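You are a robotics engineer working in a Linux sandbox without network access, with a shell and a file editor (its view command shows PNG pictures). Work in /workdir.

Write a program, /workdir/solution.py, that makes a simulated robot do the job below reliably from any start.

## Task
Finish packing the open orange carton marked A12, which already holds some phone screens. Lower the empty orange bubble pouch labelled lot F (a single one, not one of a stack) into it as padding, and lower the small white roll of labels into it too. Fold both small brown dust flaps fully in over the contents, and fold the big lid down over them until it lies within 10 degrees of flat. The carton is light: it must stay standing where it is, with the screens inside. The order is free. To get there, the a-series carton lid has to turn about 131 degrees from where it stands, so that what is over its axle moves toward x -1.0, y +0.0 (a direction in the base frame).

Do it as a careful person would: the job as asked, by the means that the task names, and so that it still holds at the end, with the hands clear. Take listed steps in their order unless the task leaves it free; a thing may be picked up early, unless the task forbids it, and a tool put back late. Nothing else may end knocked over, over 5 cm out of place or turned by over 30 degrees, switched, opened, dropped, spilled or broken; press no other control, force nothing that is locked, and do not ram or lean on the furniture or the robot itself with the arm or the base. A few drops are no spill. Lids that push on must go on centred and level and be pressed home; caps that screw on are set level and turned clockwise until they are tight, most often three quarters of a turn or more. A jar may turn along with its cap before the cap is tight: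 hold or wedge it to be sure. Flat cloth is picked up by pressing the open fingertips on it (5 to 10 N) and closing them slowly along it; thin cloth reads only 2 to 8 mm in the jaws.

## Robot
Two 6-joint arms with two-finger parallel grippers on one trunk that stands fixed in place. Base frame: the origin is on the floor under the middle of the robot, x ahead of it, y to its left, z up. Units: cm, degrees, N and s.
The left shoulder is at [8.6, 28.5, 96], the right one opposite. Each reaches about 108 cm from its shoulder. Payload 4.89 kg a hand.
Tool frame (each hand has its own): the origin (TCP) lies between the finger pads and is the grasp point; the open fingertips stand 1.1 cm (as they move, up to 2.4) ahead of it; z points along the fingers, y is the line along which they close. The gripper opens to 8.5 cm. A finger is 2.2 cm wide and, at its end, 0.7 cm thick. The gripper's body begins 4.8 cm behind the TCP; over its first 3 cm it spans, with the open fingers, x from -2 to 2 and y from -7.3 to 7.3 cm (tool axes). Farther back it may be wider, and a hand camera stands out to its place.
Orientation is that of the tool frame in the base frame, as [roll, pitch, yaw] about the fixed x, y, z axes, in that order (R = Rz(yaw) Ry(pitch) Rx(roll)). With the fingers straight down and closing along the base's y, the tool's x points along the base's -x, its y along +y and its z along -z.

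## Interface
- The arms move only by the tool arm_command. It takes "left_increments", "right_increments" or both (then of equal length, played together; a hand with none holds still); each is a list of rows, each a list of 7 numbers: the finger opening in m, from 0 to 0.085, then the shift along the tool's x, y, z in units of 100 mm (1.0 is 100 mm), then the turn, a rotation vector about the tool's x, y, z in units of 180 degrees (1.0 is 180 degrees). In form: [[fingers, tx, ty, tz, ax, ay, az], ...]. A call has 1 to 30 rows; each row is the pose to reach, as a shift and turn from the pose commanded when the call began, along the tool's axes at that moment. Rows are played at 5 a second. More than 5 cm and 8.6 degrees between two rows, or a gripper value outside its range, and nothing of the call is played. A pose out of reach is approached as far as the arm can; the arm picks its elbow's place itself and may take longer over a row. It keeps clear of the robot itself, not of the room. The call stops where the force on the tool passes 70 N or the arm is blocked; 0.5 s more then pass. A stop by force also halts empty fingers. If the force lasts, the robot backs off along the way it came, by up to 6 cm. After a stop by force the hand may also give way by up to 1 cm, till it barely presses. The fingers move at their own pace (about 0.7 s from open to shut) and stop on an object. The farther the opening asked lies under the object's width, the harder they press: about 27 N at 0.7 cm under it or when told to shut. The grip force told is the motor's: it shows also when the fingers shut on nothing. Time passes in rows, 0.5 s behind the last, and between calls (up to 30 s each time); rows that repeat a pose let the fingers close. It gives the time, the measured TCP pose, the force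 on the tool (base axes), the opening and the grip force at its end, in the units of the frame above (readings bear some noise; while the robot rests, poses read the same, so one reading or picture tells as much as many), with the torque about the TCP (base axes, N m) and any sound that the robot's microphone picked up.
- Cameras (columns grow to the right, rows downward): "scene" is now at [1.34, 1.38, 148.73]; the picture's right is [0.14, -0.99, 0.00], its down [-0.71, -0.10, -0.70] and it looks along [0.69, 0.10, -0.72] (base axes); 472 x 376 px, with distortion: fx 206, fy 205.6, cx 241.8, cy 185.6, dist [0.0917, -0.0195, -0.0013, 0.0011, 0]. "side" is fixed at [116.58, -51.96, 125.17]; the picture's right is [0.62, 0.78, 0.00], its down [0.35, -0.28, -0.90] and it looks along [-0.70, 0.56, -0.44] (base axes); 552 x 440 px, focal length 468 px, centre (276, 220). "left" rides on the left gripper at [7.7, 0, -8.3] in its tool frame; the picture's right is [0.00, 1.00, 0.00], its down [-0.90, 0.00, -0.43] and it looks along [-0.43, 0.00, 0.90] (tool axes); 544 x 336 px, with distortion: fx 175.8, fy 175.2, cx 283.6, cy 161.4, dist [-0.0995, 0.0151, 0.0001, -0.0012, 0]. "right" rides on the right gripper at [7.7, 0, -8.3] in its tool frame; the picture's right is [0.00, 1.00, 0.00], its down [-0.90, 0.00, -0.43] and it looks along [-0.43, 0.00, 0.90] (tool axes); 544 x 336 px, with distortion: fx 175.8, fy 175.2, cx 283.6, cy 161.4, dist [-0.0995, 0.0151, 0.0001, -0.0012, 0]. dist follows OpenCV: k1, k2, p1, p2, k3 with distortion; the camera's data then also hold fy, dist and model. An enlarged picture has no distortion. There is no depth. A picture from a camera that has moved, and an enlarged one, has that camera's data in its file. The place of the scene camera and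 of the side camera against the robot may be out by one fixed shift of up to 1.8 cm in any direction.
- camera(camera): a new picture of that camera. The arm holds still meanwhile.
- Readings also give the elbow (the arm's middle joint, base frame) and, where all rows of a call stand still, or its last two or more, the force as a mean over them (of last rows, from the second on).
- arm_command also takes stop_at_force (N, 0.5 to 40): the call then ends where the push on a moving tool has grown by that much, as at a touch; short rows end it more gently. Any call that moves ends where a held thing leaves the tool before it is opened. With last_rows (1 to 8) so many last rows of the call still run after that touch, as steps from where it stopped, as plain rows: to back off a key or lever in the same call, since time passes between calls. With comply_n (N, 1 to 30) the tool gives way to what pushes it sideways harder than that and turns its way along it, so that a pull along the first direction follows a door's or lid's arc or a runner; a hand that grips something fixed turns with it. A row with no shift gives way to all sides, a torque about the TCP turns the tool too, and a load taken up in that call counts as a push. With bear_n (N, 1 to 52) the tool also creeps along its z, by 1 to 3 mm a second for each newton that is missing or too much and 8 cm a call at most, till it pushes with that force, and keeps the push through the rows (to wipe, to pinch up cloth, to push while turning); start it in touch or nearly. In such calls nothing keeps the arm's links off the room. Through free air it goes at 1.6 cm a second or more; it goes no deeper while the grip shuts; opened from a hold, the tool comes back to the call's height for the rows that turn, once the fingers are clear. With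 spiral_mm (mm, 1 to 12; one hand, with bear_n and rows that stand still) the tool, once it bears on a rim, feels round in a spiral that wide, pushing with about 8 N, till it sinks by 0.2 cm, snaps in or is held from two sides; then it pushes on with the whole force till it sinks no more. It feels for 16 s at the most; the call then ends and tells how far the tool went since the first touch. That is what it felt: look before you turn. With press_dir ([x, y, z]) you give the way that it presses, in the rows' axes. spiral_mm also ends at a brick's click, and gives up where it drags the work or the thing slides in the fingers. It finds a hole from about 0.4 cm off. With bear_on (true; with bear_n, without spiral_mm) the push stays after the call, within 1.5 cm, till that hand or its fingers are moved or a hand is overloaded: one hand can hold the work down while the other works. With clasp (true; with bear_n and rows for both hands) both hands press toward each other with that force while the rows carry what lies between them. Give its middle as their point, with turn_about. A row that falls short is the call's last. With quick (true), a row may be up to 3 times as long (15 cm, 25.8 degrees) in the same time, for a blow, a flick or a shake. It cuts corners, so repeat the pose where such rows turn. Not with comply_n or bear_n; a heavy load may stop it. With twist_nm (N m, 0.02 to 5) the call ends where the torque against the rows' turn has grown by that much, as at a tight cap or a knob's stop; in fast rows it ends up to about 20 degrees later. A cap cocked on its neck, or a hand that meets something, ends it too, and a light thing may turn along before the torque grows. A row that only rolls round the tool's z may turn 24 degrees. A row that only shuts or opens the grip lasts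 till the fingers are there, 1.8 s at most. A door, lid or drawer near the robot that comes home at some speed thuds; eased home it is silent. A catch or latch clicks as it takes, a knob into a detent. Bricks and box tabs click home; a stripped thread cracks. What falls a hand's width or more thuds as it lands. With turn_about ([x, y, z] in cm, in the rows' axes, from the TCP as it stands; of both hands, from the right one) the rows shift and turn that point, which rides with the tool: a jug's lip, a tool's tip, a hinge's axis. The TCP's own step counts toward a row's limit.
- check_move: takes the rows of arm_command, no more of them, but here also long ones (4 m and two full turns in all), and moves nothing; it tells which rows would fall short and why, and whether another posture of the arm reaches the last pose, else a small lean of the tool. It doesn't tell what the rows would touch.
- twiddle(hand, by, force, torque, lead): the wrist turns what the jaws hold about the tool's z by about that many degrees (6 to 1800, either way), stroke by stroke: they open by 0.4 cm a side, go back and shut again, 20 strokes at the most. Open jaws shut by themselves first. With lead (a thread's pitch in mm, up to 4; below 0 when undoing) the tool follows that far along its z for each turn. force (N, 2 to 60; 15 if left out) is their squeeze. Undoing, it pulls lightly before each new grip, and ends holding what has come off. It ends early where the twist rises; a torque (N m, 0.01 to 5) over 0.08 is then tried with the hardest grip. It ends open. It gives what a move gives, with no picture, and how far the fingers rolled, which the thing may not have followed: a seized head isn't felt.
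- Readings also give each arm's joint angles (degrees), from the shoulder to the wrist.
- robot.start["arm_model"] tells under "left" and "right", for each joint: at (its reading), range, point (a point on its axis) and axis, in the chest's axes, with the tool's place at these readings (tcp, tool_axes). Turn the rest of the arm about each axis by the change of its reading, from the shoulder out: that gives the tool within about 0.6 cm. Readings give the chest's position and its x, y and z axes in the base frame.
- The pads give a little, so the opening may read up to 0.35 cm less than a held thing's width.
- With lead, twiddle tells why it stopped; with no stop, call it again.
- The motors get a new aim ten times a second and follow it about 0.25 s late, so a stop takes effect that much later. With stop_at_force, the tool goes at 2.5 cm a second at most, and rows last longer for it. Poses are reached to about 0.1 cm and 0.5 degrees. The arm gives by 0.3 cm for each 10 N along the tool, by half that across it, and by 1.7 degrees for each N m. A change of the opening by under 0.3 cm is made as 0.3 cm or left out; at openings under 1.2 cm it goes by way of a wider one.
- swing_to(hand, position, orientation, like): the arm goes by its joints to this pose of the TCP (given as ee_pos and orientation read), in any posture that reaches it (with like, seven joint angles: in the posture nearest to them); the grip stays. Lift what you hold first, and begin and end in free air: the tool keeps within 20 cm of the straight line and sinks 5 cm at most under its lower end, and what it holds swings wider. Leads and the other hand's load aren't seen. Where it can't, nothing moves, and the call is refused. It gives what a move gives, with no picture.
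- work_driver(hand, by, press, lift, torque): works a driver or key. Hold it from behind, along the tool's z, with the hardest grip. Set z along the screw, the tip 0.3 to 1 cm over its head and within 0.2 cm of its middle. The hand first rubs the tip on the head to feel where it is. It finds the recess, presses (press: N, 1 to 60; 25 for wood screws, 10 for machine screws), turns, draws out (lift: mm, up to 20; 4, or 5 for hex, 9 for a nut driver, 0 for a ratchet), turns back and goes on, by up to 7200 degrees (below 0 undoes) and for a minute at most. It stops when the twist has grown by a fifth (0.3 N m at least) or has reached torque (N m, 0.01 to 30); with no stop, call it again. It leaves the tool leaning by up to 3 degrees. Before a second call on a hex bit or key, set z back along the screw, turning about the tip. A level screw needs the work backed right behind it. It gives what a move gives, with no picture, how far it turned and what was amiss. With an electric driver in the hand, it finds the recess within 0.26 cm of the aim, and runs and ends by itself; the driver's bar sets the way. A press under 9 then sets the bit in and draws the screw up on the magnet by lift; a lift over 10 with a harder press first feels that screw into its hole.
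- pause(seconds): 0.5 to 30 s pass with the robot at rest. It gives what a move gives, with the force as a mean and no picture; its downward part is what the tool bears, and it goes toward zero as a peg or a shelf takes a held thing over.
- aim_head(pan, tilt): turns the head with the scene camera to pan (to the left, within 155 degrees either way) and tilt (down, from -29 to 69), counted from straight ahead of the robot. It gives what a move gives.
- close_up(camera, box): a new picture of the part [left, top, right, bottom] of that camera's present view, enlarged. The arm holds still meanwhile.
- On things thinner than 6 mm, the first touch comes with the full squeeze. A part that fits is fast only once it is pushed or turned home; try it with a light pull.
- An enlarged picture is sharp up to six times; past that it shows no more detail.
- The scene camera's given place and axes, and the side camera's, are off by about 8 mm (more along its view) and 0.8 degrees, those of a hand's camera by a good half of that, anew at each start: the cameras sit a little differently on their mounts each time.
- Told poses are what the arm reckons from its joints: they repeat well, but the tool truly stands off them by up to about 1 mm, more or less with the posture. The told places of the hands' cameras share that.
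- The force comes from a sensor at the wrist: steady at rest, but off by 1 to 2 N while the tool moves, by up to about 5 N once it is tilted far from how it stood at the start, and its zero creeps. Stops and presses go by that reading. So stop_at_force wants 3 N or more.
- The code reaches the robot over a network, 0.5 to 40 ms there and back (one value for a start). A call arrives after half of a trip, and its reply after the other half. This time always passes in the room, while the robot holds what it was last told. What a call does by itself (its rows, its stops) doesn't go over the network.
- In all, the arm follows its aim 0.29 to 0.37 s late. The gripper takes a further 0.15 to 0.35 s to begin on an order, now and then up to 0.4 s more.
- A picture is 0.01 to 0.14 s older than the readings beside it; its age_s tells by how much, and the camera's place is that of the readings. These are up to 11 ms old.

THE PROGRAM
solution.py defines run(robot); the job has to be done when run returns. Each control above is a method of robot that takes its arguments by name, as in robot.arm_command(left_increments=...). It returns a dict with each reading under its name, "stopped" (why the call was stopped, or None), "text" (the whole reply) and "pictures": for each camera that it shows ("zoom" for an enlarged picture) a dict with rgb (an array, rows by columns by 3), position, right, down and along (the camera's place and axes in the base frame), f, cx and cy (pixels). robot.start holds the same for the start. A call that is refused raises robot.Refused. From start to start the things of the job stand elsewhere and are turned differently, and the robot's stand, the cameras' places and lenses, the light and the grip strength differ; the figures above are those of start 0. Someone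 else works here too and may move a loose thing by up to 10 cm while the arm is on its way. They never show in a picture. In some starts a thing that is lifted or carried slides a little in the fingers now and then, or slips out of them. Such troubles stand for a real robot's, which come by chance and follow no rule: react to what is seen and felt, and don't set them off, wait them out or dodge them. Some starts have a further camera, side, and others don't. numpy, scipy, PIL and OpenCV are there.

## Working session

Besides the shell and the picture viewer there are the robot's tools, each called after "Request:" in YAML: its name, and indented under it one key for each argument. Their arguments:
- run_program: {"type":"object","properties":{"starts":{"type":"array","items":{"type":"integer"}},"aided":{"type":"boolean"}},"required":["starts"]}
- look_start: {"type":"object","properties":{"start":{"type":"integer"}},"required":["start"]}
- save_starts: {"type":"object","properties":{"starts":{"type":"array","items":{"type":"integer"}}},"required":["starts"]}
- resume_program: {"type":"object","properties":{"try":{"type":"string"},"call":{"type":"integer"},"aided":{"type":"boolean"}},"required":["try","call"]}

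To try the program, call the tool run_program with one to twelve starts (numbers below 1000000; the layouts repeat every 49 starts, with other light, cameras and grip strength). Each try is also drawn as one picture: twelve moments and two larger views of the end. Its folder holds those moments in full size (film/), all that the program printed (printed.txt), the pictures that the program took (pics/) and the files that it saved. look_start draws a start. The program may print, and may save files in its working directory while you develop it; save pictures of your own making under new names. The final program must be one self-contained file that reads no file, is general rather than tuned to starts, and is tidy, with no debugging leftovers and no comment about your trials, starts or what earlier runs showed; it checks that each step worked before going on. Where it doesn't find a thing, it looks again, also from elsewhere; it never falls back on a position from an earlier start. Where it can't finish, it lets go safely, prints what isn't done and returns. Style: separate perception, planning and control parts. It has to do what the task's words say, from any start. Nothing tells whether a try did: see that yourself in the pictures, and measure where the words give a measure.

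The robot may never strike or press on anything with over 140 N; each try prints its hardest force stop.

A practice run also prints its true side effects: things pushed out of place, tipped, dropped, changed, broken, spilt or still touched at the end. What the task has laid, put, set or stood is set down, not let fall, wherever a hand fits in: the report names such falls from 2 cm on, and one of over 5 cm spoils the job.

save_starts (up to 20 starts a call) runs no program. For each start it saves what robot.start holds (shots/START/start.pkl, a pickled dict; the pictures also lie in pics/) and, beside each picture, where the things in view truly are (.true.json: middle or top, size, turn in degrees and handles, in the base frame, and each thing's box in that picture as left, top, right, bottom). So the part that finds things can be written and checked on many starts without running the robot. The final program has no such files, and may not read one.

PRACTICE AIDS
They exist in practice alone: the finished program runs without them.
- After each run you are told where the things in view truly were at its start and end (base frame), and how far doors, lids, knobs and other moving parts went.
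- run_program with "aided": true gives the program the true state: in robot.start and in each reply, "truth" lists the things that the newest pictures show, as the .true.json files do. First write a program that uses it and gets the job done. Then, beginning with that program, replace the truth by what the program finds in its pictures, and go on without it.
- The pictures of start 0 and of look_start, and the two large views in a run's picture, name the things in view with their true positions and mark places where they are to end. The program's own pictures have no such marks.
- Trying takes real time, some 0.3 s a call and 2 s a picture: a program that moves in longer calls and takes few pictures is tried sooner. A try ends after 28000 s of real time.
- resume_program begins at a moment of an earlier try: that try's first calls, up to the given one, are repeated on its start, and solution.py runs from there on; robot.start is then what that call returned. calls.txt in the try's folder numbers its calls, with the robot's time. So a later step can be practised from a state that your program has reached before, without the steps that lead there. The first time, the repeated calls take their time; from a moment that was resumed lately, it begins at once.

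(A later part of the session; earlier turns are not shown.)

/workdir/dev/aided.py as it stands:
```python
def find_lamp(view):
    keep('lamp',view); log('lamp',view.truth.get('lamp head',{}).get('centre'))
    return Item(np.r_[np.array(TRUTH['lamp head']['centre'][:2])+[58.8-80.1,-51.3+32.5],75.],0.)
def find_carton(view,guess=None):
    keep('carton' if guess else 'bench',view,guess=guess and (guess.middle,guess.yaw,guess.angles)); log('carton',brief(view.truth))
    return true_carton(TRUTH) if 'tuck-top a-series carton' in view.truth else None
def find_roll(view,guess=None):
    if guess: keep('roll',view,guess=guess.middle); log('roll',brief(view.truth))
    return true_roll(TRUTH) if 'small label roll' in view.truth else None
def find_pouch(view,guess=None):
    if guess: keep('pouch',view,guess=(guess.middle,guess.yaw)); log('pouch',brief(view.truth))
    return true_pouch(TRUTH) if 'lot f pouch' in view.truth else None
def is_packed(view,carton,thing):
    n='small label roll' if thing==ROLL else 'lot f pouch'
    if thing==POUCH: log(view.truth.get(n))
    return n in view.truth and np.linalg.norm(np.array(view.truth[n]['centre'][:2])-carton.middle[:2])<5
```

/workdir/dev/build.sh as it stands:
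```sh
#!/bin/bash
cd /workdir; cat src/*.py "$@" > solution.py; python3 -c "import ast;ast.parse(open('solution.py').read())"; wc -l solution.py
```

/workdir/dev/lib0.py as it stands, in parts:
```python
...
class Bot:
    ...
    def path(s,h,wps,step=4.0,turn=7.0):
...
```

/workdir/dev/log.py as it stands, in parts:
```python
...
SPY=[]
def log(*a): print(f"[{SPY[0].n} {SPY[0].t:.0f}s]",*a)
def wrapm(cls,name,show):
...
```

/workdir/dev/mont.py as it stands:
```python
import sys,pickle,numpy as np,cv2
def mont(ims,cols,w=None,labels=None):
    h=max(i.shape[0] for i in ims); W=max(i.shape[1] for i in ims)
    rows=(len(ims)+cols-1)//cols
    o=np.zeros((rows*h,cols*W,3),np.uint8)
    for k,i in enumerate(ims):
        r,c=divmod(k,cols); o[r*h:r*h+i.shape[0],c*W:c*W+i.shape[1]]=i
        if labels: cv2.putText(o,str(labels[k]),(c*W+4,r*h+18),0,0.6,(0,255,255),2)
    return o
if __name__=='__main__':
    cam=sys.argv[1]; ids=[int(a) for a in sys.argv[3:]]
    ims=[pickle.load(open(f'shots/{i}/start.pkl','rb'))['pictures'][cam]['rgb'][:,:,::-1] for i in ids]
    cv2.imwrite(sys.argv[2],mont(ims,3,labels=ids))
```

Request:
run_program:
  starts: [0]
  aided: true

```text
start 0: the program ran to its end; ended at 178 s after 88 calls; force stops 0; side effects: none; picture: runs/015_start0/film.png
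truly, at the start (base frame, cm): lot f pouch middle [83.9, -20.5, 75.4]; tuck-top a-series carton middle [68.9, 12.8, 80.1], turned 0.0 degrees; small label roll middle [66.9, -27.1, 76.8], turned 10.0 degrees; near dust flap of the a-series carton middle [68.7, 1.5, 86.7], turned to 142.1 degrees (shut 0.0, open 150.0); far dust flap of the a-series carton middle [68.9, 24.1, 86.7], turned to 142.1 degrees (shut 0.0, open 150.0); a-series carton lid middle [77.6, 12.7, 88.9], turned to 135.4 degrees (shut 0.0, open 175.0); lamp switch middle [76.1, -32.4, 129.3], turned to 12.0 degrees (shut -12.0, open 12.0); lamp head middle [80.1, -32.5, 128.8], turned to -72.0 degrees (shut 0.0, open -72.0); a-series carton tuck flap middle [80.5, 12.7, 93.3], turned to 18.0 degrees (shut 4.0, open 90.0); protective film middle [69.0, 13.1, 76.4], its own corners [[65.4, 4.9, 76.4], [72.3, 4.9, 76.5], [72.4, 20.6, 76.5], [65.5, 20.7, 76.4]], 100% lying open; lot f phone screen middle [68.9, 12.8, 76.3], turned -1.0 degrees
truly, at the end (base frame, cm): lot f pouch middle [69.0, 12.6, 81.1]; tuck-top a-series carton middle [68.9, 12.7, 80.1], turned -1.0 degrees; small label roll middle [69.1, 12.7, 78.2], turned 49.0 degrees; near dust flap of the a-series carton middle [68.8, 5.4, 85.2], turned to -5.0 degrees (shut 0.0, open 150.0); far dust flap of the a-series carton middle [68.9, 20.1, 85.2], turned to -5.0 degrees (shut 0.0, open 150.0); a-series carton lid middle [69.1, 12.7, 85.9], turned to 4.1 degrees (shut 0.0, open 175.0); a-series carton tuck flap middle [63.8, 12.8, 85.2], turned to 23.0 degrees (shut 4.0, open 90.0); microfibre cloth middle [89.4, 23.7, 75.1], its own corners [[82.5, 30.2, 75.1], [83.1, 17.4, 75.2], [95.9, 17.5, 75.1], [95.3, 30.3, 75.3]],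 100% lying open; bubble pouch middle [101.0, -3.8, 82.1]
truly, parts that move: near dust flap of the a-series carton turns from 0 (shut) to 150 (open) degrees: 142.1 at the start, -5 to 142.2 on the way, -5 at the end; far dust flap of the a-series carton turns from 0 (shut) to 150 (open) degrees: 142.1 at the start, -5 to 142.2 on the way, -5 at the end; a-series carton lid turns from 0 (shut) to 175 (open) degrees: 135.4 at the start, 2.4 to 135.9 on the way, 4.1 at the end; lamp switch turns from -12 (shut) to 12 (open) degrees: 12 at the start, 12 to 12 on the way, 12 at the end; lamp head turns from 0 (shut) to -72 (open) degrees: -72 at the start, -72 to -72 on the way, -72 at the end; a-series carton tuck flap turns from 4 (shut) to 90 (open) degrees: 18 at the start, 18 to 33.5 on the way, 23 at the end; chair seat turns from 0 (shut) to 90 (open) degrees: 0 at the start, 0 to 0 on the way, 0 at the end; tester switch turns from -12 (shut) to 12 (open) degrees: -12 at the start, -12 to -12 on the way, -12 at the end
 left False [ 64.44 -25.13  77.46] goal [ 64.45 -25.04  77.4 ] F [0.  0.  0.8] w 8.53
[17 30s]  feel left False [ 66.87 -27.07  77.3 ] goal [ 66.9 -27.1  77.4] F [0.  0.5 0.5] w 8.53
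[18 32s]  fingers left 7.1 -> 7.88 [-1.   1.4  1.2]
[22 45s]  feel left True [69.01 12.76 78.85] goal [68.9 12.8 77.9] F [0.  0.7 0.1] w 7.88
[27 52s] carton R[69.0, 12.7, 78.2] P[83.9, -20.5, 75.4] top75.8 C[68.9, 12.8, 80.1] yaw0.0 [142.1, 142.1, 135.5]
[27 52s] plan pouch slide right 2.2 [ 83.63 -20.03  78.16] -60/40/0 [array([-6.,  0.])]
[32 66s] pouch R[69.0, 12.7, 78.2] P[83.9, -20.5, 75.4] top75.8 C[68.9, 12.8, 80.1] yaw0.0 [142.1, 142.1, 135.5]
[35 71s]  feel right True [ 83.7  -20.01  77.88] goal [ 83.63 -20.03  76.96] F [-1.3 -1.   3.1] w 3.6
[36 74s]  bear right [ 77.61 -19.98  77.79] [-0.2 -0.6  4.4] 4.52
[37 75s] plan pouch left 0.0 [ 78.37 -20.62  77.69] -15/20/0 > [69.41 12.79 83.53] -1/20/0
[42 90s] pouch R[69.0, 12.7, 78.2] P[77.8, -20.8, 75.5] top75.9 C[68.9, 12.8, 80.1] yaw0.0 [142.1, 142.1, 135.5]
[45 96s]  feel left True [ 78.28 -20.89  77.36] goal [ 78.27 -20.92  76.49] F [-0.5  0.9  2.2] w 7.04
[46 100s]  bear left [ 78.03 -20.87  78.18] [0.  0.8 5.9] 0.92
[47 101s]  fingers left 0 -> 0.92 [-0.1  0.5  6. ]
[52 116s]  feel left True [69.4  12.74 83.27] goal [69.41 12.79 82.53] F [-0.7  0.4  3. ] w 0.88
[58 124s] carton R[69.1, 12.7, 78.2] P[68.9, 12.6, 81.2] top83.9 C[68.9, 12.8, 80.1] yaw-1.0 [142.2, 142.2, 135.6]
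[58 124s] {'name': 'lot f pouch', 'centre': [68.9, 12.6, 81.2], 'corners': [[72.9, 4.5, 80.3], [73.6, 19.8, 80.6], [64.3, 19.9, 81.0], [64.1, 5.8, 82.1]], 'top_z': 83.9}
[58 124s] fold 0 ('left', np.float64(0.0), 0.0, '[68.74 -3.12 95.7 ] -1/0/0')
[63 137s]  feel left True [68.9   6.47 87.56] goal [68.88  6.48 86.89] F [ 0.1 -0.2  2.2] w 0.0
[68 142s] carton R[69.1, 12.7, 78.2] P[68.9, 12.6, 81.1] top83.9 C[68.9, 12.8, 80.1] yaw0.0 [-5.0, 142.2, 135.8]
[68 142s] fold 1 ('left', np.float64(0.0), 0.0, '[69.06 28.72 95.7 ] -1/0/0')
[73 155s]  feel left True [68.99 19.18 87.57] goal [68.97 19.2  86.85] F [-0.1 -0.1  2.2] w 0.0
[78 160s] carton R[69.1, 12.7, 78.2] P[69.0, 12.6, 81.1] top83.9 C[68.9, 12.7, 80.1] yaw-1.0 [-5.0, -5.0, 135.9]
[78 160s] fold 2 ('left', np.float64(0.0), 0.0, '[83.72 12.55 99.72] -1/0/0')
[83 174s]  feel left True [65.82 12.66 88.43] goal [65.81 12.66 87.  ] F [ 0.8 -0.6  1.1] w 0.0
[88 178s] carton R[69.1, 12.7, 78.2] P[69.0, 12.6, 81.1] top83.9 C[68.9, 12.7, 80.1] yaw-1.0 [-5.0, -5.0, 4.1]
The carton is packed and shut.
```

View /workdir/runs/015_start0/film.png

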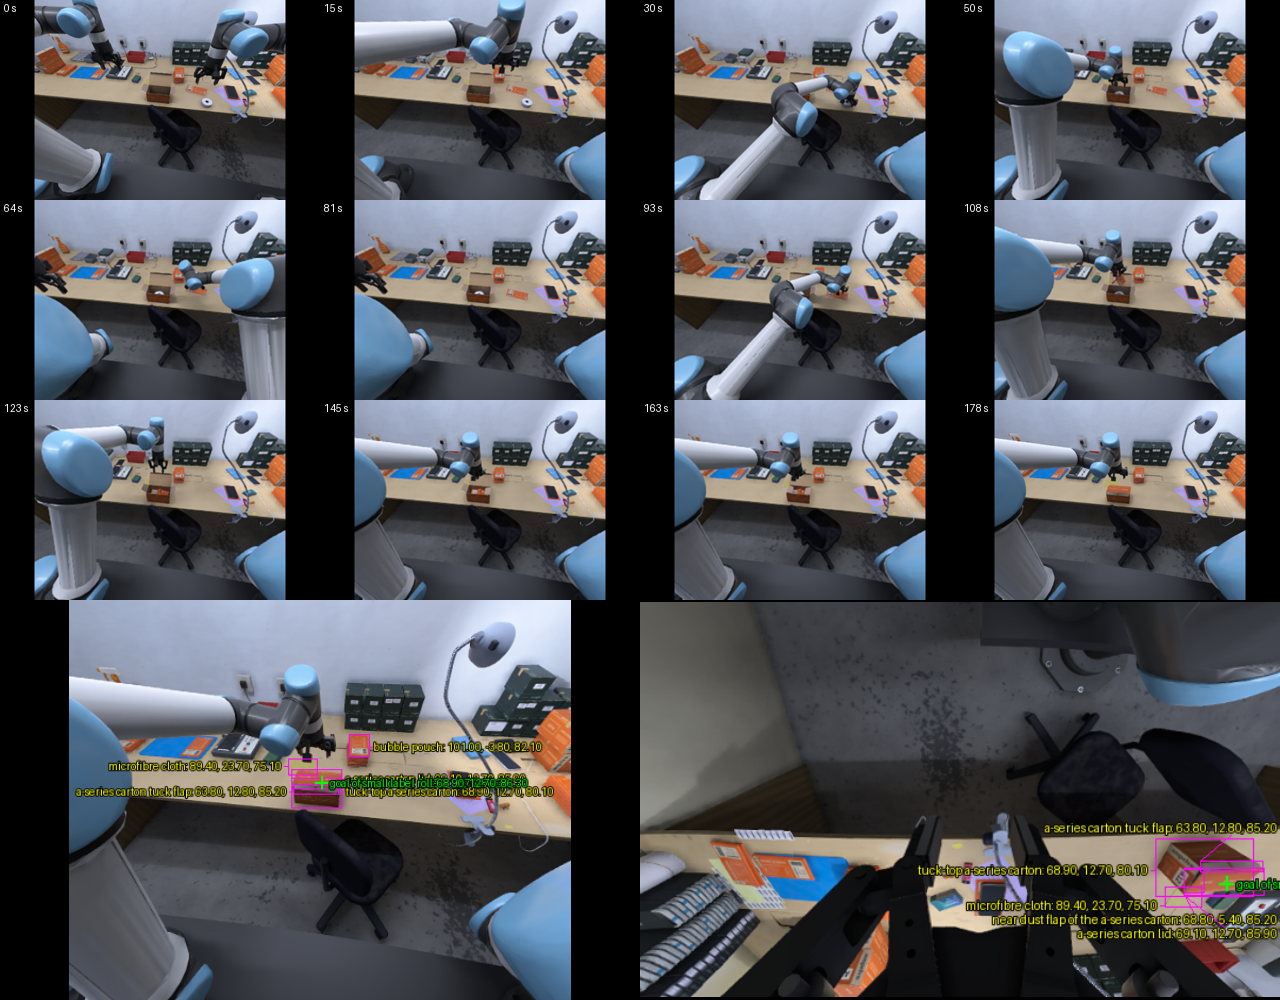

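```bash
cd /workdir && python3 - <<'E'
s=open('dev/log.py').read()
s=s.replace('''def log(*a): print(f"[{SPY[0].n} {SPY[0].t:.0f}s]",*a)''','''_print=print
def log(*a):
    with open('log.txt','a') as f: _print(f"[{SPY[0].n} {SPY[0].t:.0f}s]",*a,file=f)
def print(*a): log('PRINT',*a); _print(*a)''')
open('dev/log.py','w').write(s)
E
cat > dev/show.py <<'E'
import sys,pickle,cv2,os,numpy as np; sys.path.insert(0,'/workdir/dev')
from mont import mont
def load(f):
    d=pickle.load(open(f,'rb')); d['pic']['rgb']=cv2.imdecode(np.frombuffer(d['pic']['rgb'],np.uint8),1)[:,:,::-1]; return d
if __name__=='__main__':
    cols=int(sys.argv[1]); fs=sys.argv[2:]; W=int(os.environ.get('W',480)); ims=[]
    for f in fs:
        im=np.ascontiguousarray(load(f)['pic']['rgb'][::-1,::-1,::-1]); s=min(W/im.shape[1],W*0.75/im.shape[0])
        im=cv2.resize(im,None,fx=s,fy=s,interpolation=cv2.INTER_AREA); c=np.zeros((int(W*.75)+1,W+1,3),np.uint8); c[:im.shape[0],:im.shape[1]]=im; ims.append(c)
    cv2.imwrite('/workdir/v/a.png',mont(ims,cols,labels=[f.split('/')[-2].split('_start')[1]+' '+os.path.basename(f)[:-4] for f in fs]))
E
python3 dev/show.py 4 runs/015_start0/v*.pkl; python3 -c "
import sys;sys.path.insert(0,'dev');from show import load;import glob
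for f in sorted(glob.glob('runs/015_start0/v*.pkl')): d=load(f); print(f,d['pic']['rgb'].shape,d['pic']['f'])"; dev/build.sh dev/log.py dev/aided.py
```

```text
runs/015_start0/v01_lamp.pkl (336, 544, 3) 175.8
runs/015_start0/v02_bench.pkl (333, 544, 3) 240.4
runs/015_start0/v03_carton.pkl (333, 544, 3) 345.2
runs/015_start0/v04_roll.pkl (333, 544, 3) 202.6
runs/015_start0/v05_carton.pkl (333, 544, 3) 345.4
runs/015_start0/v06_pouch.pkl (333, 544, 3) 147.3
runs/015_start0/v07_pouch.pkl (333, 544, 3) 152.6
runs/015_start0/v08_carton.pkl (333, 544, 3) 347.7
runs/015_start0/v09_carton.pkl (333, 544, 3) 325.8
runs/015_start0/v10_carton.pkl (333, 544, 3) 328.2
runs/015_start0/v11_carton.pkl (333, 544, 3) 438.2
1185 solution.py
```

View /workdir/v/a.png

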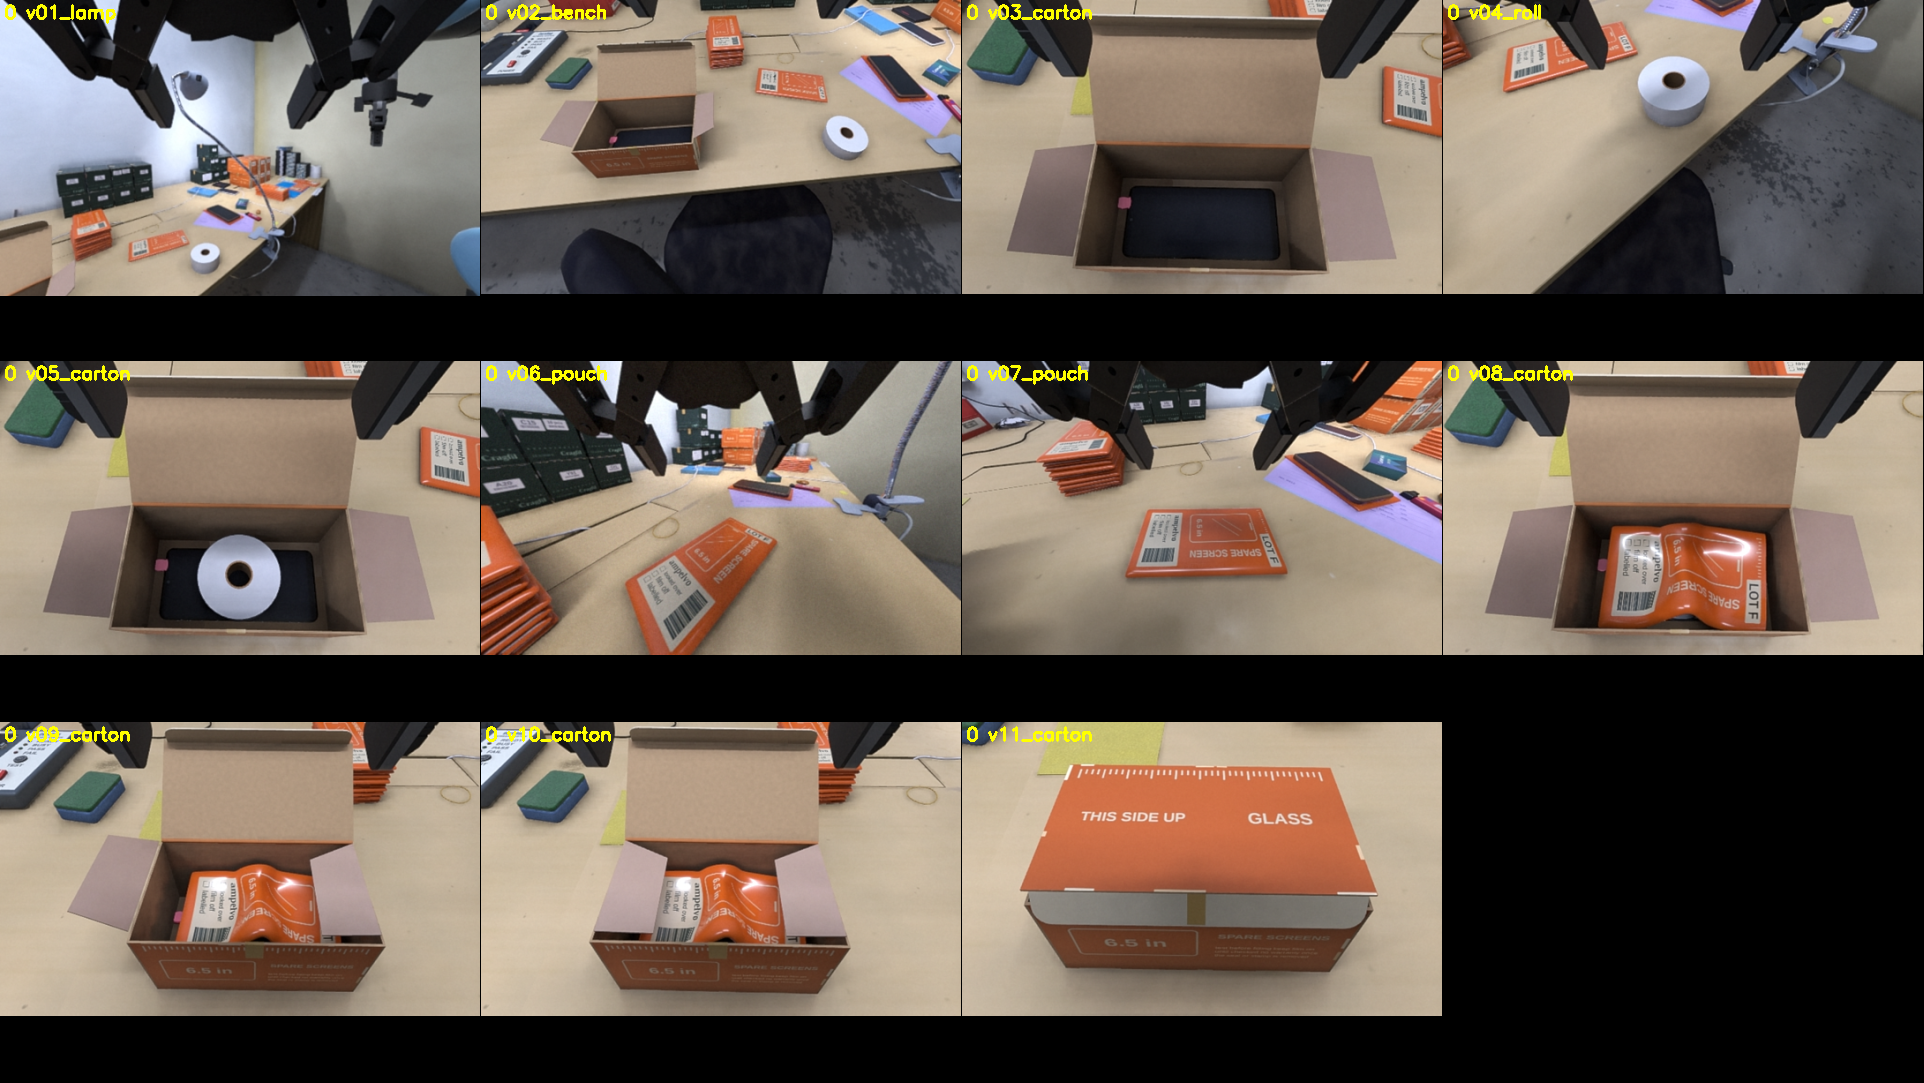

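Request:
run_program:
  starts: [1,4,7,20,35,45]
  aided: true

```text
start 1: the program ran to its end; ended at 189 s after 92 calls; force stops 0; side effects: none; picture: runs/016_start1/film.png
truly, at the start (base frame, cm): lot f pouch middle [78.9, -20.5, 75.4]; tuck-top a-series carton middle [64.4, 11.2, 80.1], turned 0.0 degrees; small label roll middle [68.4, -5.2, 76.8], turned -94.0 degrees; near dust flap of the a-series carton middle [64.4, -0.1, 86.7], turned to 142.1 degrees (shut 0.0, open 150.0); far dust flap of the a-series carton middle [64.2, 22.5, 86.7], turned to 142.1 degrees (shut 0.0, open 150.0); a-series carton lid middle [73.1, 11.3, 88.9], turned to 135.4 degrees (shut 0.0, open 175.0); a-series carton tuck flap middle [76.0, 11.3, 93.3], turned to 18.0 degrees (shut 4.0, open 90.0); protective film middle [64.5, 11.5, 76.4], its own corners [[61.0, 3.3, 76.4], [67.9, 3.3, 76.5], [67.8, 19.1, 76.4], [60.9, 19.0, 76.4]], 100% lying open; lot f phone screen middle [64.4, 11.2, 76.3], turned 0.0 degrees
truly, at the end (base frame, cm): lot f pouch middle [64.6, 11.1, 81.1]; tuck-top a-series carton middle [64.4, 11.2, 80.1], turned 0.0 degrees; small label roll middle [64.5, 11.3, 78.2], turned -133.0 degrees; near dust flap of the a-series carton middle [64.4, 3.9, 85.2], turned to -5.0 degrees (shut 0.0, open 150.0); far dust flap of the a-series carton middle [64.3, 18.5, 85.2], turned to -5.0 degrees (shut 0.0, open 150.0); a-series carton lid middle [64.6, 11.2, 85.9], turned to 4.1 degrees (shut 0.0, open 175.0); a-series carton tuck flap middle [59.3, 11.2, 85.2], turned to 23.0 degrees (shut 4.0, open 90.0); microfibre cloth middle [84.4, 23.7, 75.1], its own corners [[77.5, 30.2, 75.1], [78.2, 17.4, 75.2], [90.9,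 17.4, 75.1], [90.3, 30.2, 75.3]], 100% lying open; sticker scrap middle [57.3, -61.1, 75.0], turned -80.0 degrees; bubble pouch middle [96.0, -3.8, 82.1]; bubble pouch middle [96.3, -3.7, 81.2]; bubble pouch middle [96.2, -3.5, 80.3]
truly, parts that move: near dust flap of the a-series carton turns from 0 (shut) to 150 (open) degrees: 142.1 at the start, -5 to 142.2 on the way, -5 at the end; far dust flap of the a-series carton turns from 0 (shut) to 150 (open) degrees: 142.1 at the start, -5 to 142.2 on the way, -5 at the end; a-series carton lid turns from 0 (shut) to 175 (open) degrees: 135.4 at the start, 2.4 to 135.9 on the way, 4.1 at the end; a-series carton tuck flap turns from 4 (shut) to 90 (open) degrees: 18 at the start, 18 to 33.2 on the way, 23 at the end; lamp switch turns from -12 (shut) to 12 (open) degrees: 12 at the start, 12 to 12 on the way, 12 at the end; lamp head turns from 0 (shut) to -72 (open) degrees: -72 at the start, -72 to -72 on the way, -72 at the end; chair seat turns from 0 (shut) to 90 (open) degrees: 0 at the start, 0 to 0 on the way, 0 at the end; tester switch turns from -12 (shut) to 12 (open) degrees: -12 at the start, -12 to -12 on the way, -12 at the end
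The carton is packed and shut.

start 4: the program ran to its end; ended at 68 s after 47 calls; force stops 0; side effects: none; picture: runs/016_start4/film.png
truly, at the start (base frame, cm): lot f pouch middle [88.9, -25.5, 75.4]; tuck-top a-series carton middle [80.0, 5.0, 80.1], turned 0.0 degrees; small label roll middle [68.4, 1.1, 76.8], turned 172.0 degrees; near dust flap of the a-series carton middle [79.9, -6.3, 86.7], turned to 142.1 degrees (shut 0.0, open 150.0); far dust flap of the a-series carton middle [79.9, 16.3, 86.7], turned to 142.1 degrees (shut 0.0, open 150.0); a-series carton lid middle [88.7, 5.0, 88.9], turned to 135.4 degrees (shut 0.0, open 175.0); lamp switch middle [81.1, -37.4, 129.3], turned to 12.0 degrees (shut -12.0, open 12.0); lamp head middle [85.1, -37.5, 128.8], turned to -72.0 degrees (shut 0.0, open -72.0)
truly, at the end (base frame, cm): lot f pouch middle [88.9, -25.5, 75.4]; tuck-top a-series carton middle [80.0, 5.0, 80.1], turned 0.0 degrees; small label roll middle [68.4, 1.1, 76.8], turned 172.0 degrees; near dust flap of the a-series carton middle [79.9, -6.3, 86.7], turned to 142.1 degrees (shut 0.0, open 150.0); far dust flap of the a-series carton middle [79.9, 16.3, 86.7], turned to 142.1 degrees (shut 0.0, open 150.0); a-series carton lid middle [88.7, 5.0, 88.9], turned to 135.4 degrees (shut 0.0, open 175.0); lot f phone screen middle [80.0, 5.0, 76.3], turned 0.0 degrees; a-series carton tuck flap middle [91.6, 5.0, 93.3], turned to 18.0 degrees (shut 4.0, open 90.0); microfibre cloth middle [94.4, 18.7, 75.1], its own corners [[87.5, 25.2, 75.1], [88.1, 12.4, 75.2], [100.9, 12.5, 75.1], [100.3, 25.3, 75.3]], 100% lying open; chair seat middle [58.6, -8.7, 53.0], turned to 0.8 degrees (shut 0.0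, open 90.0); bubble pouch middle [106.0, -8.8, 82.1]; bubble pouch middle [105.9, -8.6, 79.5]; bubble pouch middle [106.3, -8.7, 81.2]
truly, parts that move: near dust flap of the a-series carton turns from 0 (shut) to 150 (open) degrees: 142.1 at the start, 142.1 to 142.1 on the way, 142.1 at the end; far dust flap of the a-series carton turns from 0 (shut) to 150 (open) degrees: 142.1 at the start, 142.1 to 142.1 on the way, 142.1 at the end; a-series carton lid turns from 0 (shut) to 175 (open) degrees: 135.4 at the start, 135.4 to 135.4 on the way, 135.4 at the end; lamp switch turns from -12 (shut) to 12 (open) degrees: 12 at the start, 12 to 12 on the way, 12 at the end; lamp head turns from 0 (shut) to -72 (open) degrees: -72 at the start, -72 to -72 on the way, -72 at the end; a-series carton tuck flap turns from 4 (shut) to 90 (open) degrees: 18 at the start, 18 to 18 on the way, 18 at the end; chair seat turns from 0 (shut) to 90 (open) degrees: 0 at the start, 0 to 0.8 on the way, 0.8 at the end
Setback in lowering the label roll into the carton: the fingers met something on their way to the roll.
Setback in lowering the label roll into the carton: the fingers met something on their way to the roll.
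Setback in lowering the label roll into the carton: the fingers met something on their way to the roll.
Setback in lowering the label roll into the carton: the fingers met something on their way to the roll.
Setback in lowering the label roll into the carton: the fingers met something on their way to the roll.
Setback in lowering the label roll into the carton: the fingers met something on their way to the roll.
Not done: lowering the label roll into the carton; lowering the pouch into the carton; folding in the first dust flap; folding in the second dust flap; folding down the lid.

start 7: the program ran to its end; ended at 158 s after 75 calls; force stops 0; side effects: none; picture: runs/016_start7/film.png
truly, at the start (base frame, cm): lot f pouch middle [83.9, -15.5, 75.4]; tuck-top a-series carton middle [73.2, 9.1, 80.1], turned 90.0 degrees; small label roll middle [64.3, -19.1, 76.8], turned 157.0 degrees; near dust flap of the a-series carton middle [84.5, 9.1, 86.7], turned to 142.1 degrees (shut 0.0, open 150.0); far dust flap of the a-series carton middle [61.9, 8.9, 86.7], turned to 142.1 degrees (shut 0.0, open 150.0); a-series carton lid middle [73.2, 17.8, 88.9], turned to 135.4 degrees (shut 0.0, open 175.0); a-series carton tuck flap middle [73.1, 20.7, 93.3], turned to 18.0 degrees (shut 4.0, open 90.0); lamp switch middle [76.1, -27.4, 129.3], turned to 12.0 degrees (shut -12.0, open 12.0); lamp head middle [80.1, -27.5, 128.8], turned to -72.0 degrees (shut 0.0, open -72.0)
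truly, at the end (base frame, cm): lot f pouch middle [73.1, 9.2, 81.2]; tuck-top a-series carton middle [73.2, 9.1, 80.1], turned 90.0 degrees; small label roll middle [73.3, 9.2, 78.2], turned -74.0 degrees; near dust flap of the a-series carton middle [80.6, 9.0, 85.2], turned to -5.0 degrees (shut 0.0, open 150.0); far dust flap of the a-series carton middle [65.9, 9.0, 85.2], turned to -5.0 degrees (shut 0.0, open 150.0); a-series carton lid middle [73.2, 9.3, 85.9], turned to 4.1 degrees (shut 0.0, open 175.0); a-series carton tuck flap middle [73.2, 3.9, 85.2], turned to 23.0 degrees (shut 4.0, open 90.0); bubble pouch middle [101.0, 1.2, 82.1]; bubble pouch middle [101.3, 1.3, 81.2]; bubble pouch middle [101.2, 1.5, 80.3]; bubble pouch middle [100.9, 1.4, 79.5]; bubble pouch middle [101.2, 1.9, 78.7]; bubble pouch middle [100.9, 1.7, 77.9]; bubble pouch middle [100.8, 2.1, 77.0]; bubble pouch middle [100.9, 2.2, 76.2]; bubble pouch middle [101.0, 2.3, 75.4]
truly, parts that move: near dust flap of the a-series carton turns from 0 (shut) to 150 (open) degrees: 142.1 at the start, -5 to 142.1 on the way, -5 at the end; far dust flap of the a-series carton turns from 0 (shut) to 150 (open) degrees: 142.1 at the start, -5 to 142.2 on the way, -5 at the end; a-series carton lid turns from 0 (shut) to 175 (open) degrees: 135.4 at the start, 2.4 to 135.9 on the way, 4.1 at the end; a-series carton tuck flap turns from 4 (shut) to 90 (open) degrees: 18 at the start, 18 to 33.6 on the way, 23 at the end; lamp switch turns from -12 (shut) to 12 (open) degrees: 12 at the start, 12 to 12 on the way, 12 at the end; lamp head turns from 0 (shut) to -72 (open) degrees: -72 at the start, -72 to -72 on the way, -72 at the end; chair seat turns from 0 (shut) to 90 (open) degrees: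 0 at the start, 0 to 0 on the way, 0 at the end
The carton is packed and shut.

start 20: the program ran to its end; ended at 140 s after 75 calls; force stops 0; side effects: none; picture: runs/016_start20/film.png
truly, at the start (base frame, cm): lot f pouch middle [78.9, -15.5, 75.4]; tuck-top a-series carton middle [70.0, 15.0, 80.1], turned 0.0 degrees; small label roll middle [65.9, -13.0, 76.8], turned -59.0 degrees; near dust flap of the a-series carton middle [69.9, 3.7, 86.7], turned to 142.1 degrees (shut 0.0, open 150.0); far dust flap of the a-series carton middle [69.9, 26.3, 86.7], turned to 142.1 degrees (shut 0.0, open 150.0); a-series carton lid middle [78.7, 15.0, 88.9], turned to 135.4 degrees (shut 0.0, open 175.0); a-series carton tuck flap middle [81.6, 15.0, 93.3], turned to 18.0 degrees (shut 4.0, open 90.0); protective film middle [70.1, 15.4, 76.5], its own corners [[66.5, 7.1, 76.4], [73.5, 7.1, 76.5], [73.5, 22.9, 76.5], [66.5, 22.9, 76.4]], 100% lying open; lot f phone screen middle [70.0, 15.0, 76.3], turned 0.0 degrees
truly, at the end (base frame, cm): lot f pouch middle [70.3, 15.1, 81.1]; tuck-top a-series carton middle [70.0, 15.0, 80.1], turned 0.0 degrees; small label roll middle [70.0, 14.9, 78.2], turned -19.0 degrees; near dust flap of the a-series carton middle [69.9, 7.7, 85.2], turned to -5.0 degrees (shut 0.0, open 150.0); far dust flap of the a-series carton middle [69.9, 22.3, 85.2], turned to -5.0 degrees (shut 0.0, open 150.0); a-series carton lid middle [70.2, 15.0, 85.9], turned to 4.2 degrees (shut 0.0, open 175.0); a-series carton tuck flap middle [64.9, 15.0, 85.3], turned to 22.8 degrees (shut 4.0, open 90.0); protective film middle [70.1, 15.4, 76.4], its own corners [[66.6, 7.1, 76.4], [73.5, 7.1, 76.4],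 [73.5, 22.9, 76.4], [66.6, 22.9, 76.4]], 100% lying open; lot f phone screen middle [70.0, 15.0, 76.3], turned 0.0 degrees; microfibre cloth middle [84.4, 28.7, 75.1], its own corners [[77.5, 35.2, 75.1], [78.1, 22.4, 75.2], [90.9, 22.5, 75.1], [90.3, 35.3, 75.3]], 100% lying open; bubble pouch middle [96.0, 1.2, 82.1]; bubble pouch middle [96.3, 1.3, 81.2]; bubble pouch middle [96.2, 1.5, 80.3]; bubble pouch middle [95.9, 1.4, 79.5]; bubble pouch middle [96.2, 1.9, 78.7]; bubble pouch middle [95.9, 1.7, 77.9]
truly, parts that move: near dust flap of the a-series carton turns from 0 (shut) to 150 (open) degrees: 142.1 at the start, -5 to 142.1 on the way, -5 at the end; far dust flap of the a-series carton turns from 0 (shut) to 150 (open) degrees: 142.1 at the start, -5 to 142.2 on the way, -5 at the end; a-series carton lid turns from 0 (shut) to 175 (open) degrees: 135.4 at the start, 2.2 to 135.9 on the way, 4.2 at the end; a-series carton tuck flap turns from 4 (shut) to 90 (open) degrees: 18 at the start, 18 to 35.2 on the way, 22.8 at the end; lamp switch turns from -12 (shut) to 12 (open) degrees: 12 at the start, 12 to 12 on the way, 12 at the end; lamp head turns from 0 (shut) to -72 (open) degrees: -72 at the start, -72 to -72 on the way, -72 at the end; chair seat turns from 0 (shut) to 90 (open) degrees: 0 at the start, 0 to 0 on the way, 0 at the end; tester switch turns from -12 (shut) to 12 (open) degrees: -12 at the start, -12 to -12 on the way, -12 at the end
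The carton is packed and shut.

start 35: the program ran to its end; ended at 198 s after 90 calls; force stops 0; side effects: none; picture: runs/016_start35/film.png
truly, at the start (base frame, cm): lot f pouch middle [88.9, -25.5, 75.4]; tuck-top a-series carton middle [82.8, -10.2, 80.1], turned 90.0 degrees; small label roll middle [70.2, -31.7, 76.8], turned 6.0 degrees; near dust flap of the a-series carton middle [94.1, -10.4, 86.7], turned to 142.1 degrees (shut 0.0, open 150.0); far dust flap of the a-series carton middle [71.5, -10.2, 86.7], turned to 142.1 degrees (shut 0.0, open 150.0); a-series carton lid middle [82.9, -1.5, 88.9], turned to 135.4 degrees (shut 0.0, open 175.0); lamp switch middle [81.1, -37.5, 129.3], turned to 12.0 degrees (shut -12.0, open 12.0); lamp head middle [85.1, -37.5, 128.8], turned to -72.0 degrees (shut 0.0, open -72.0); a-series carton tuck flap middle [82.9, 1.4, 93.3], turned to 18.0 degrees (shut 4.0, open 90.0)
truly, at the end (base frame, cm): lot f pouch middle [82.3, -10.0, 81.0]; tuck-top a-series carton middle [82.8, -10.2, 80.1], turned 90.0 degrees; small label roll middle [84.4, -10.7, 78.2], turned 134.0 degrees; near dust flap of the a-series carton middle [90.1, -10.4, 85.2], turned to -5.0 degrees (shut 0.0, open 150.0); far dust flap of the a-series carton middle [75.5, -10.3, 85.2], turned to -5.0 degrees (shut 0.0, open 150.0); a-series carton lid middle [82.8, -10.0, 85.9], turned to 4.2 degrees (shut 0.0, open 175.0); a-series carton tuck flap middle [82.8, -15.4, 85.3], turned to 22.9 degrees (shut 4.0, open 90.0); bubble pouch middle [106.0, -8.8, 82.1]; bubble pouch middle [106.3, -8.7, 81.2]; bubble pouch middle [106.2, -8.5, 80.3]; bubble pouch middle [105.9, -8.6, 79.5]; bubble pouch middle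 [106.2, -8.1, 78.7]; bubble pouch middle [105.9, -8.4, 77.9]; bubble pouch middle [105.8, -8.0, 77.0]; bubble pouch middle [105.9, -7.8, 76.2]; rubber band middle [100.0, -27.7, 75.2], turned -55.0 degrees
truly, parts that move: near dust flap of the a-series carton turns from 0 (shut) to 150 (open) degrees: 142.1 at the start, -5 to 142.2 on the way, -5 at the end; far dust flap of the a-series carton turns from 0 (shut) to 150 (open) degrees: 142.1 at the start, -5 to 142.2 on the way, -5 at the end; a-series carton lid turns from 0 (shut) to 175 (open) degrees: 135.4 at the start, 2.4 to 136 on the way, 4.2 at the end; lamp switch turns from -12 (shut) to 12 (open) degrees: 12 at the start, 12 to 12 on the way, 12 at the end; lamp head turns from 0 (shut) to -72 (open) degrees: -72 at the start, -72 to -72 on the way, -72 at the end; a-series carton tuck flap turns from 4 (shut) to 90 (open) degrees: 18 at the start, 18 to 33.5 on the way, 22.9 at the end; chair seat turns from 0 (shut) to 90 (open) degrees: 0 at the start, 0 to 0 on the way, 0 at the end; lighter button slides from 0 (shut) to 4 (open) mm: -0 at the start, -0 to -0 on the way, -0 at the end
The carton is packed and shut.

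start 45: the program crashed; ended at 12 s after 5 calls; force stops 0; side effects: none; picture: runs/016_start45/film.png
truly, at the start (base frame, cm): lot f pouch middle [83.9, -20.5, 75.4]; tuck-top a-series carton middle [77.2, 15.9, 80.1], turned -179.0 degrees; small label roll middle [65.6, -26.4, 76.8], turned 51.0 degrees; near dust flap of the a-series carton middle [77.2, 27.2, 86.7], turned to 142.1 degrees (shut 0.0, open 150.0); far dust flap of the a-series carton middle [77.4, 4.6, 86.7], turned to 142.1 degrees (shut 0.0, open 150.0); a-series carton lid middle [68.5, 15.8, 88.9], turned to 135.4 degrees (shut 0.0, open 175.0); a-series carton tuck flap middle [65.6, 15.8, 93.3], turned to 18.0 degrees (shut 4.0, open 90.0); lot f phone screen middle [77.2, 15.9, 76.3], turned -179.0 degrees
truly, at the end (base frame, cm): lot f pouch middle [83.9, -20.5, 75.4]; tuck-top a-series carton middle [77.2, 15.9, 80.1], turned -179.0 degrees; small label roll middle [65.6, -26.4, 76.8], turned 51.0 degrees; near dust flap of the a-series carton middle [77.2, 27.2, 86.7], turned to 142.1 degrees (shut 0.0, open 150.0); far dust flap of the a-series carton middle [77.4, 4.6, 86.7], turned to 142.1 degrees (shut 0.0, open 150.0); a-series carton lid middle [68.5, 15.8, 88.9], turned to 135.4 degrees (shut 0.0, open 175.0); a-series carton tuck flap middle [65.6, 15.8, 93.3], turned to 18.0 degrees (shut 4.0, open 90.0); lamp switch middle [76.1, -32.4, 129.3], turned to 12.0 degrees (shut -12.0, open 12.0)
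truly, parts that move: near dust flap of the a-series carton turns from 0 (shut) to 150 (open) degrees: 142.1 at the start, 142.1 to 142.1 on the way, 142.1 at the end; far dust flap of the a-series carton turns from 0 (shut) to 150 (open) degrees: 142.1 at the start, 142.1 to 142.1 on the way, 142.1 at the end; a-series carton lid turns from 0 (shut) to 175 (open) degrees: 135.4 at the start, 135.4 to 135.4 on the way, 135.4 at the end; a-series carton tuck flap turns from 4 (shut) to 90 (open) degrees: 18 at the start, 18 to 18 on the way, 18 at the end; lamp switch turns from -12 (shut) to 12 (open) degrees: 12 at the start, 12 to 12 on the way, 12 at the end
Traceback (most recent call last):
  File "solution.py", line 1169, in run
    def run(robot): _run(Spy(robot))
                    ~~~~^^^^^^^^^^^^
  File "solution.py", line 1098, in run
    while steps and job.attempt(*steps[0]):
                    ~~~~~~~~~~~^^^^^^^^^^^
  File "solution.py", line 1087, in attempt
    step()
    ~~~~^^
  File "solution.py", line 919, in survey
    lamp = find_lamp(self.left.view())
  File "solution.py", line 1172, in find_lamp
    return Item(np.r_[np.array(TRUTH['lamp head']['centre'][:2])+[58.8-80.1,-51.3+32.5],75.],0.)
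                               ~~~~~^^^^^^^^^^^^^
KeyError: 'lamp head'
```

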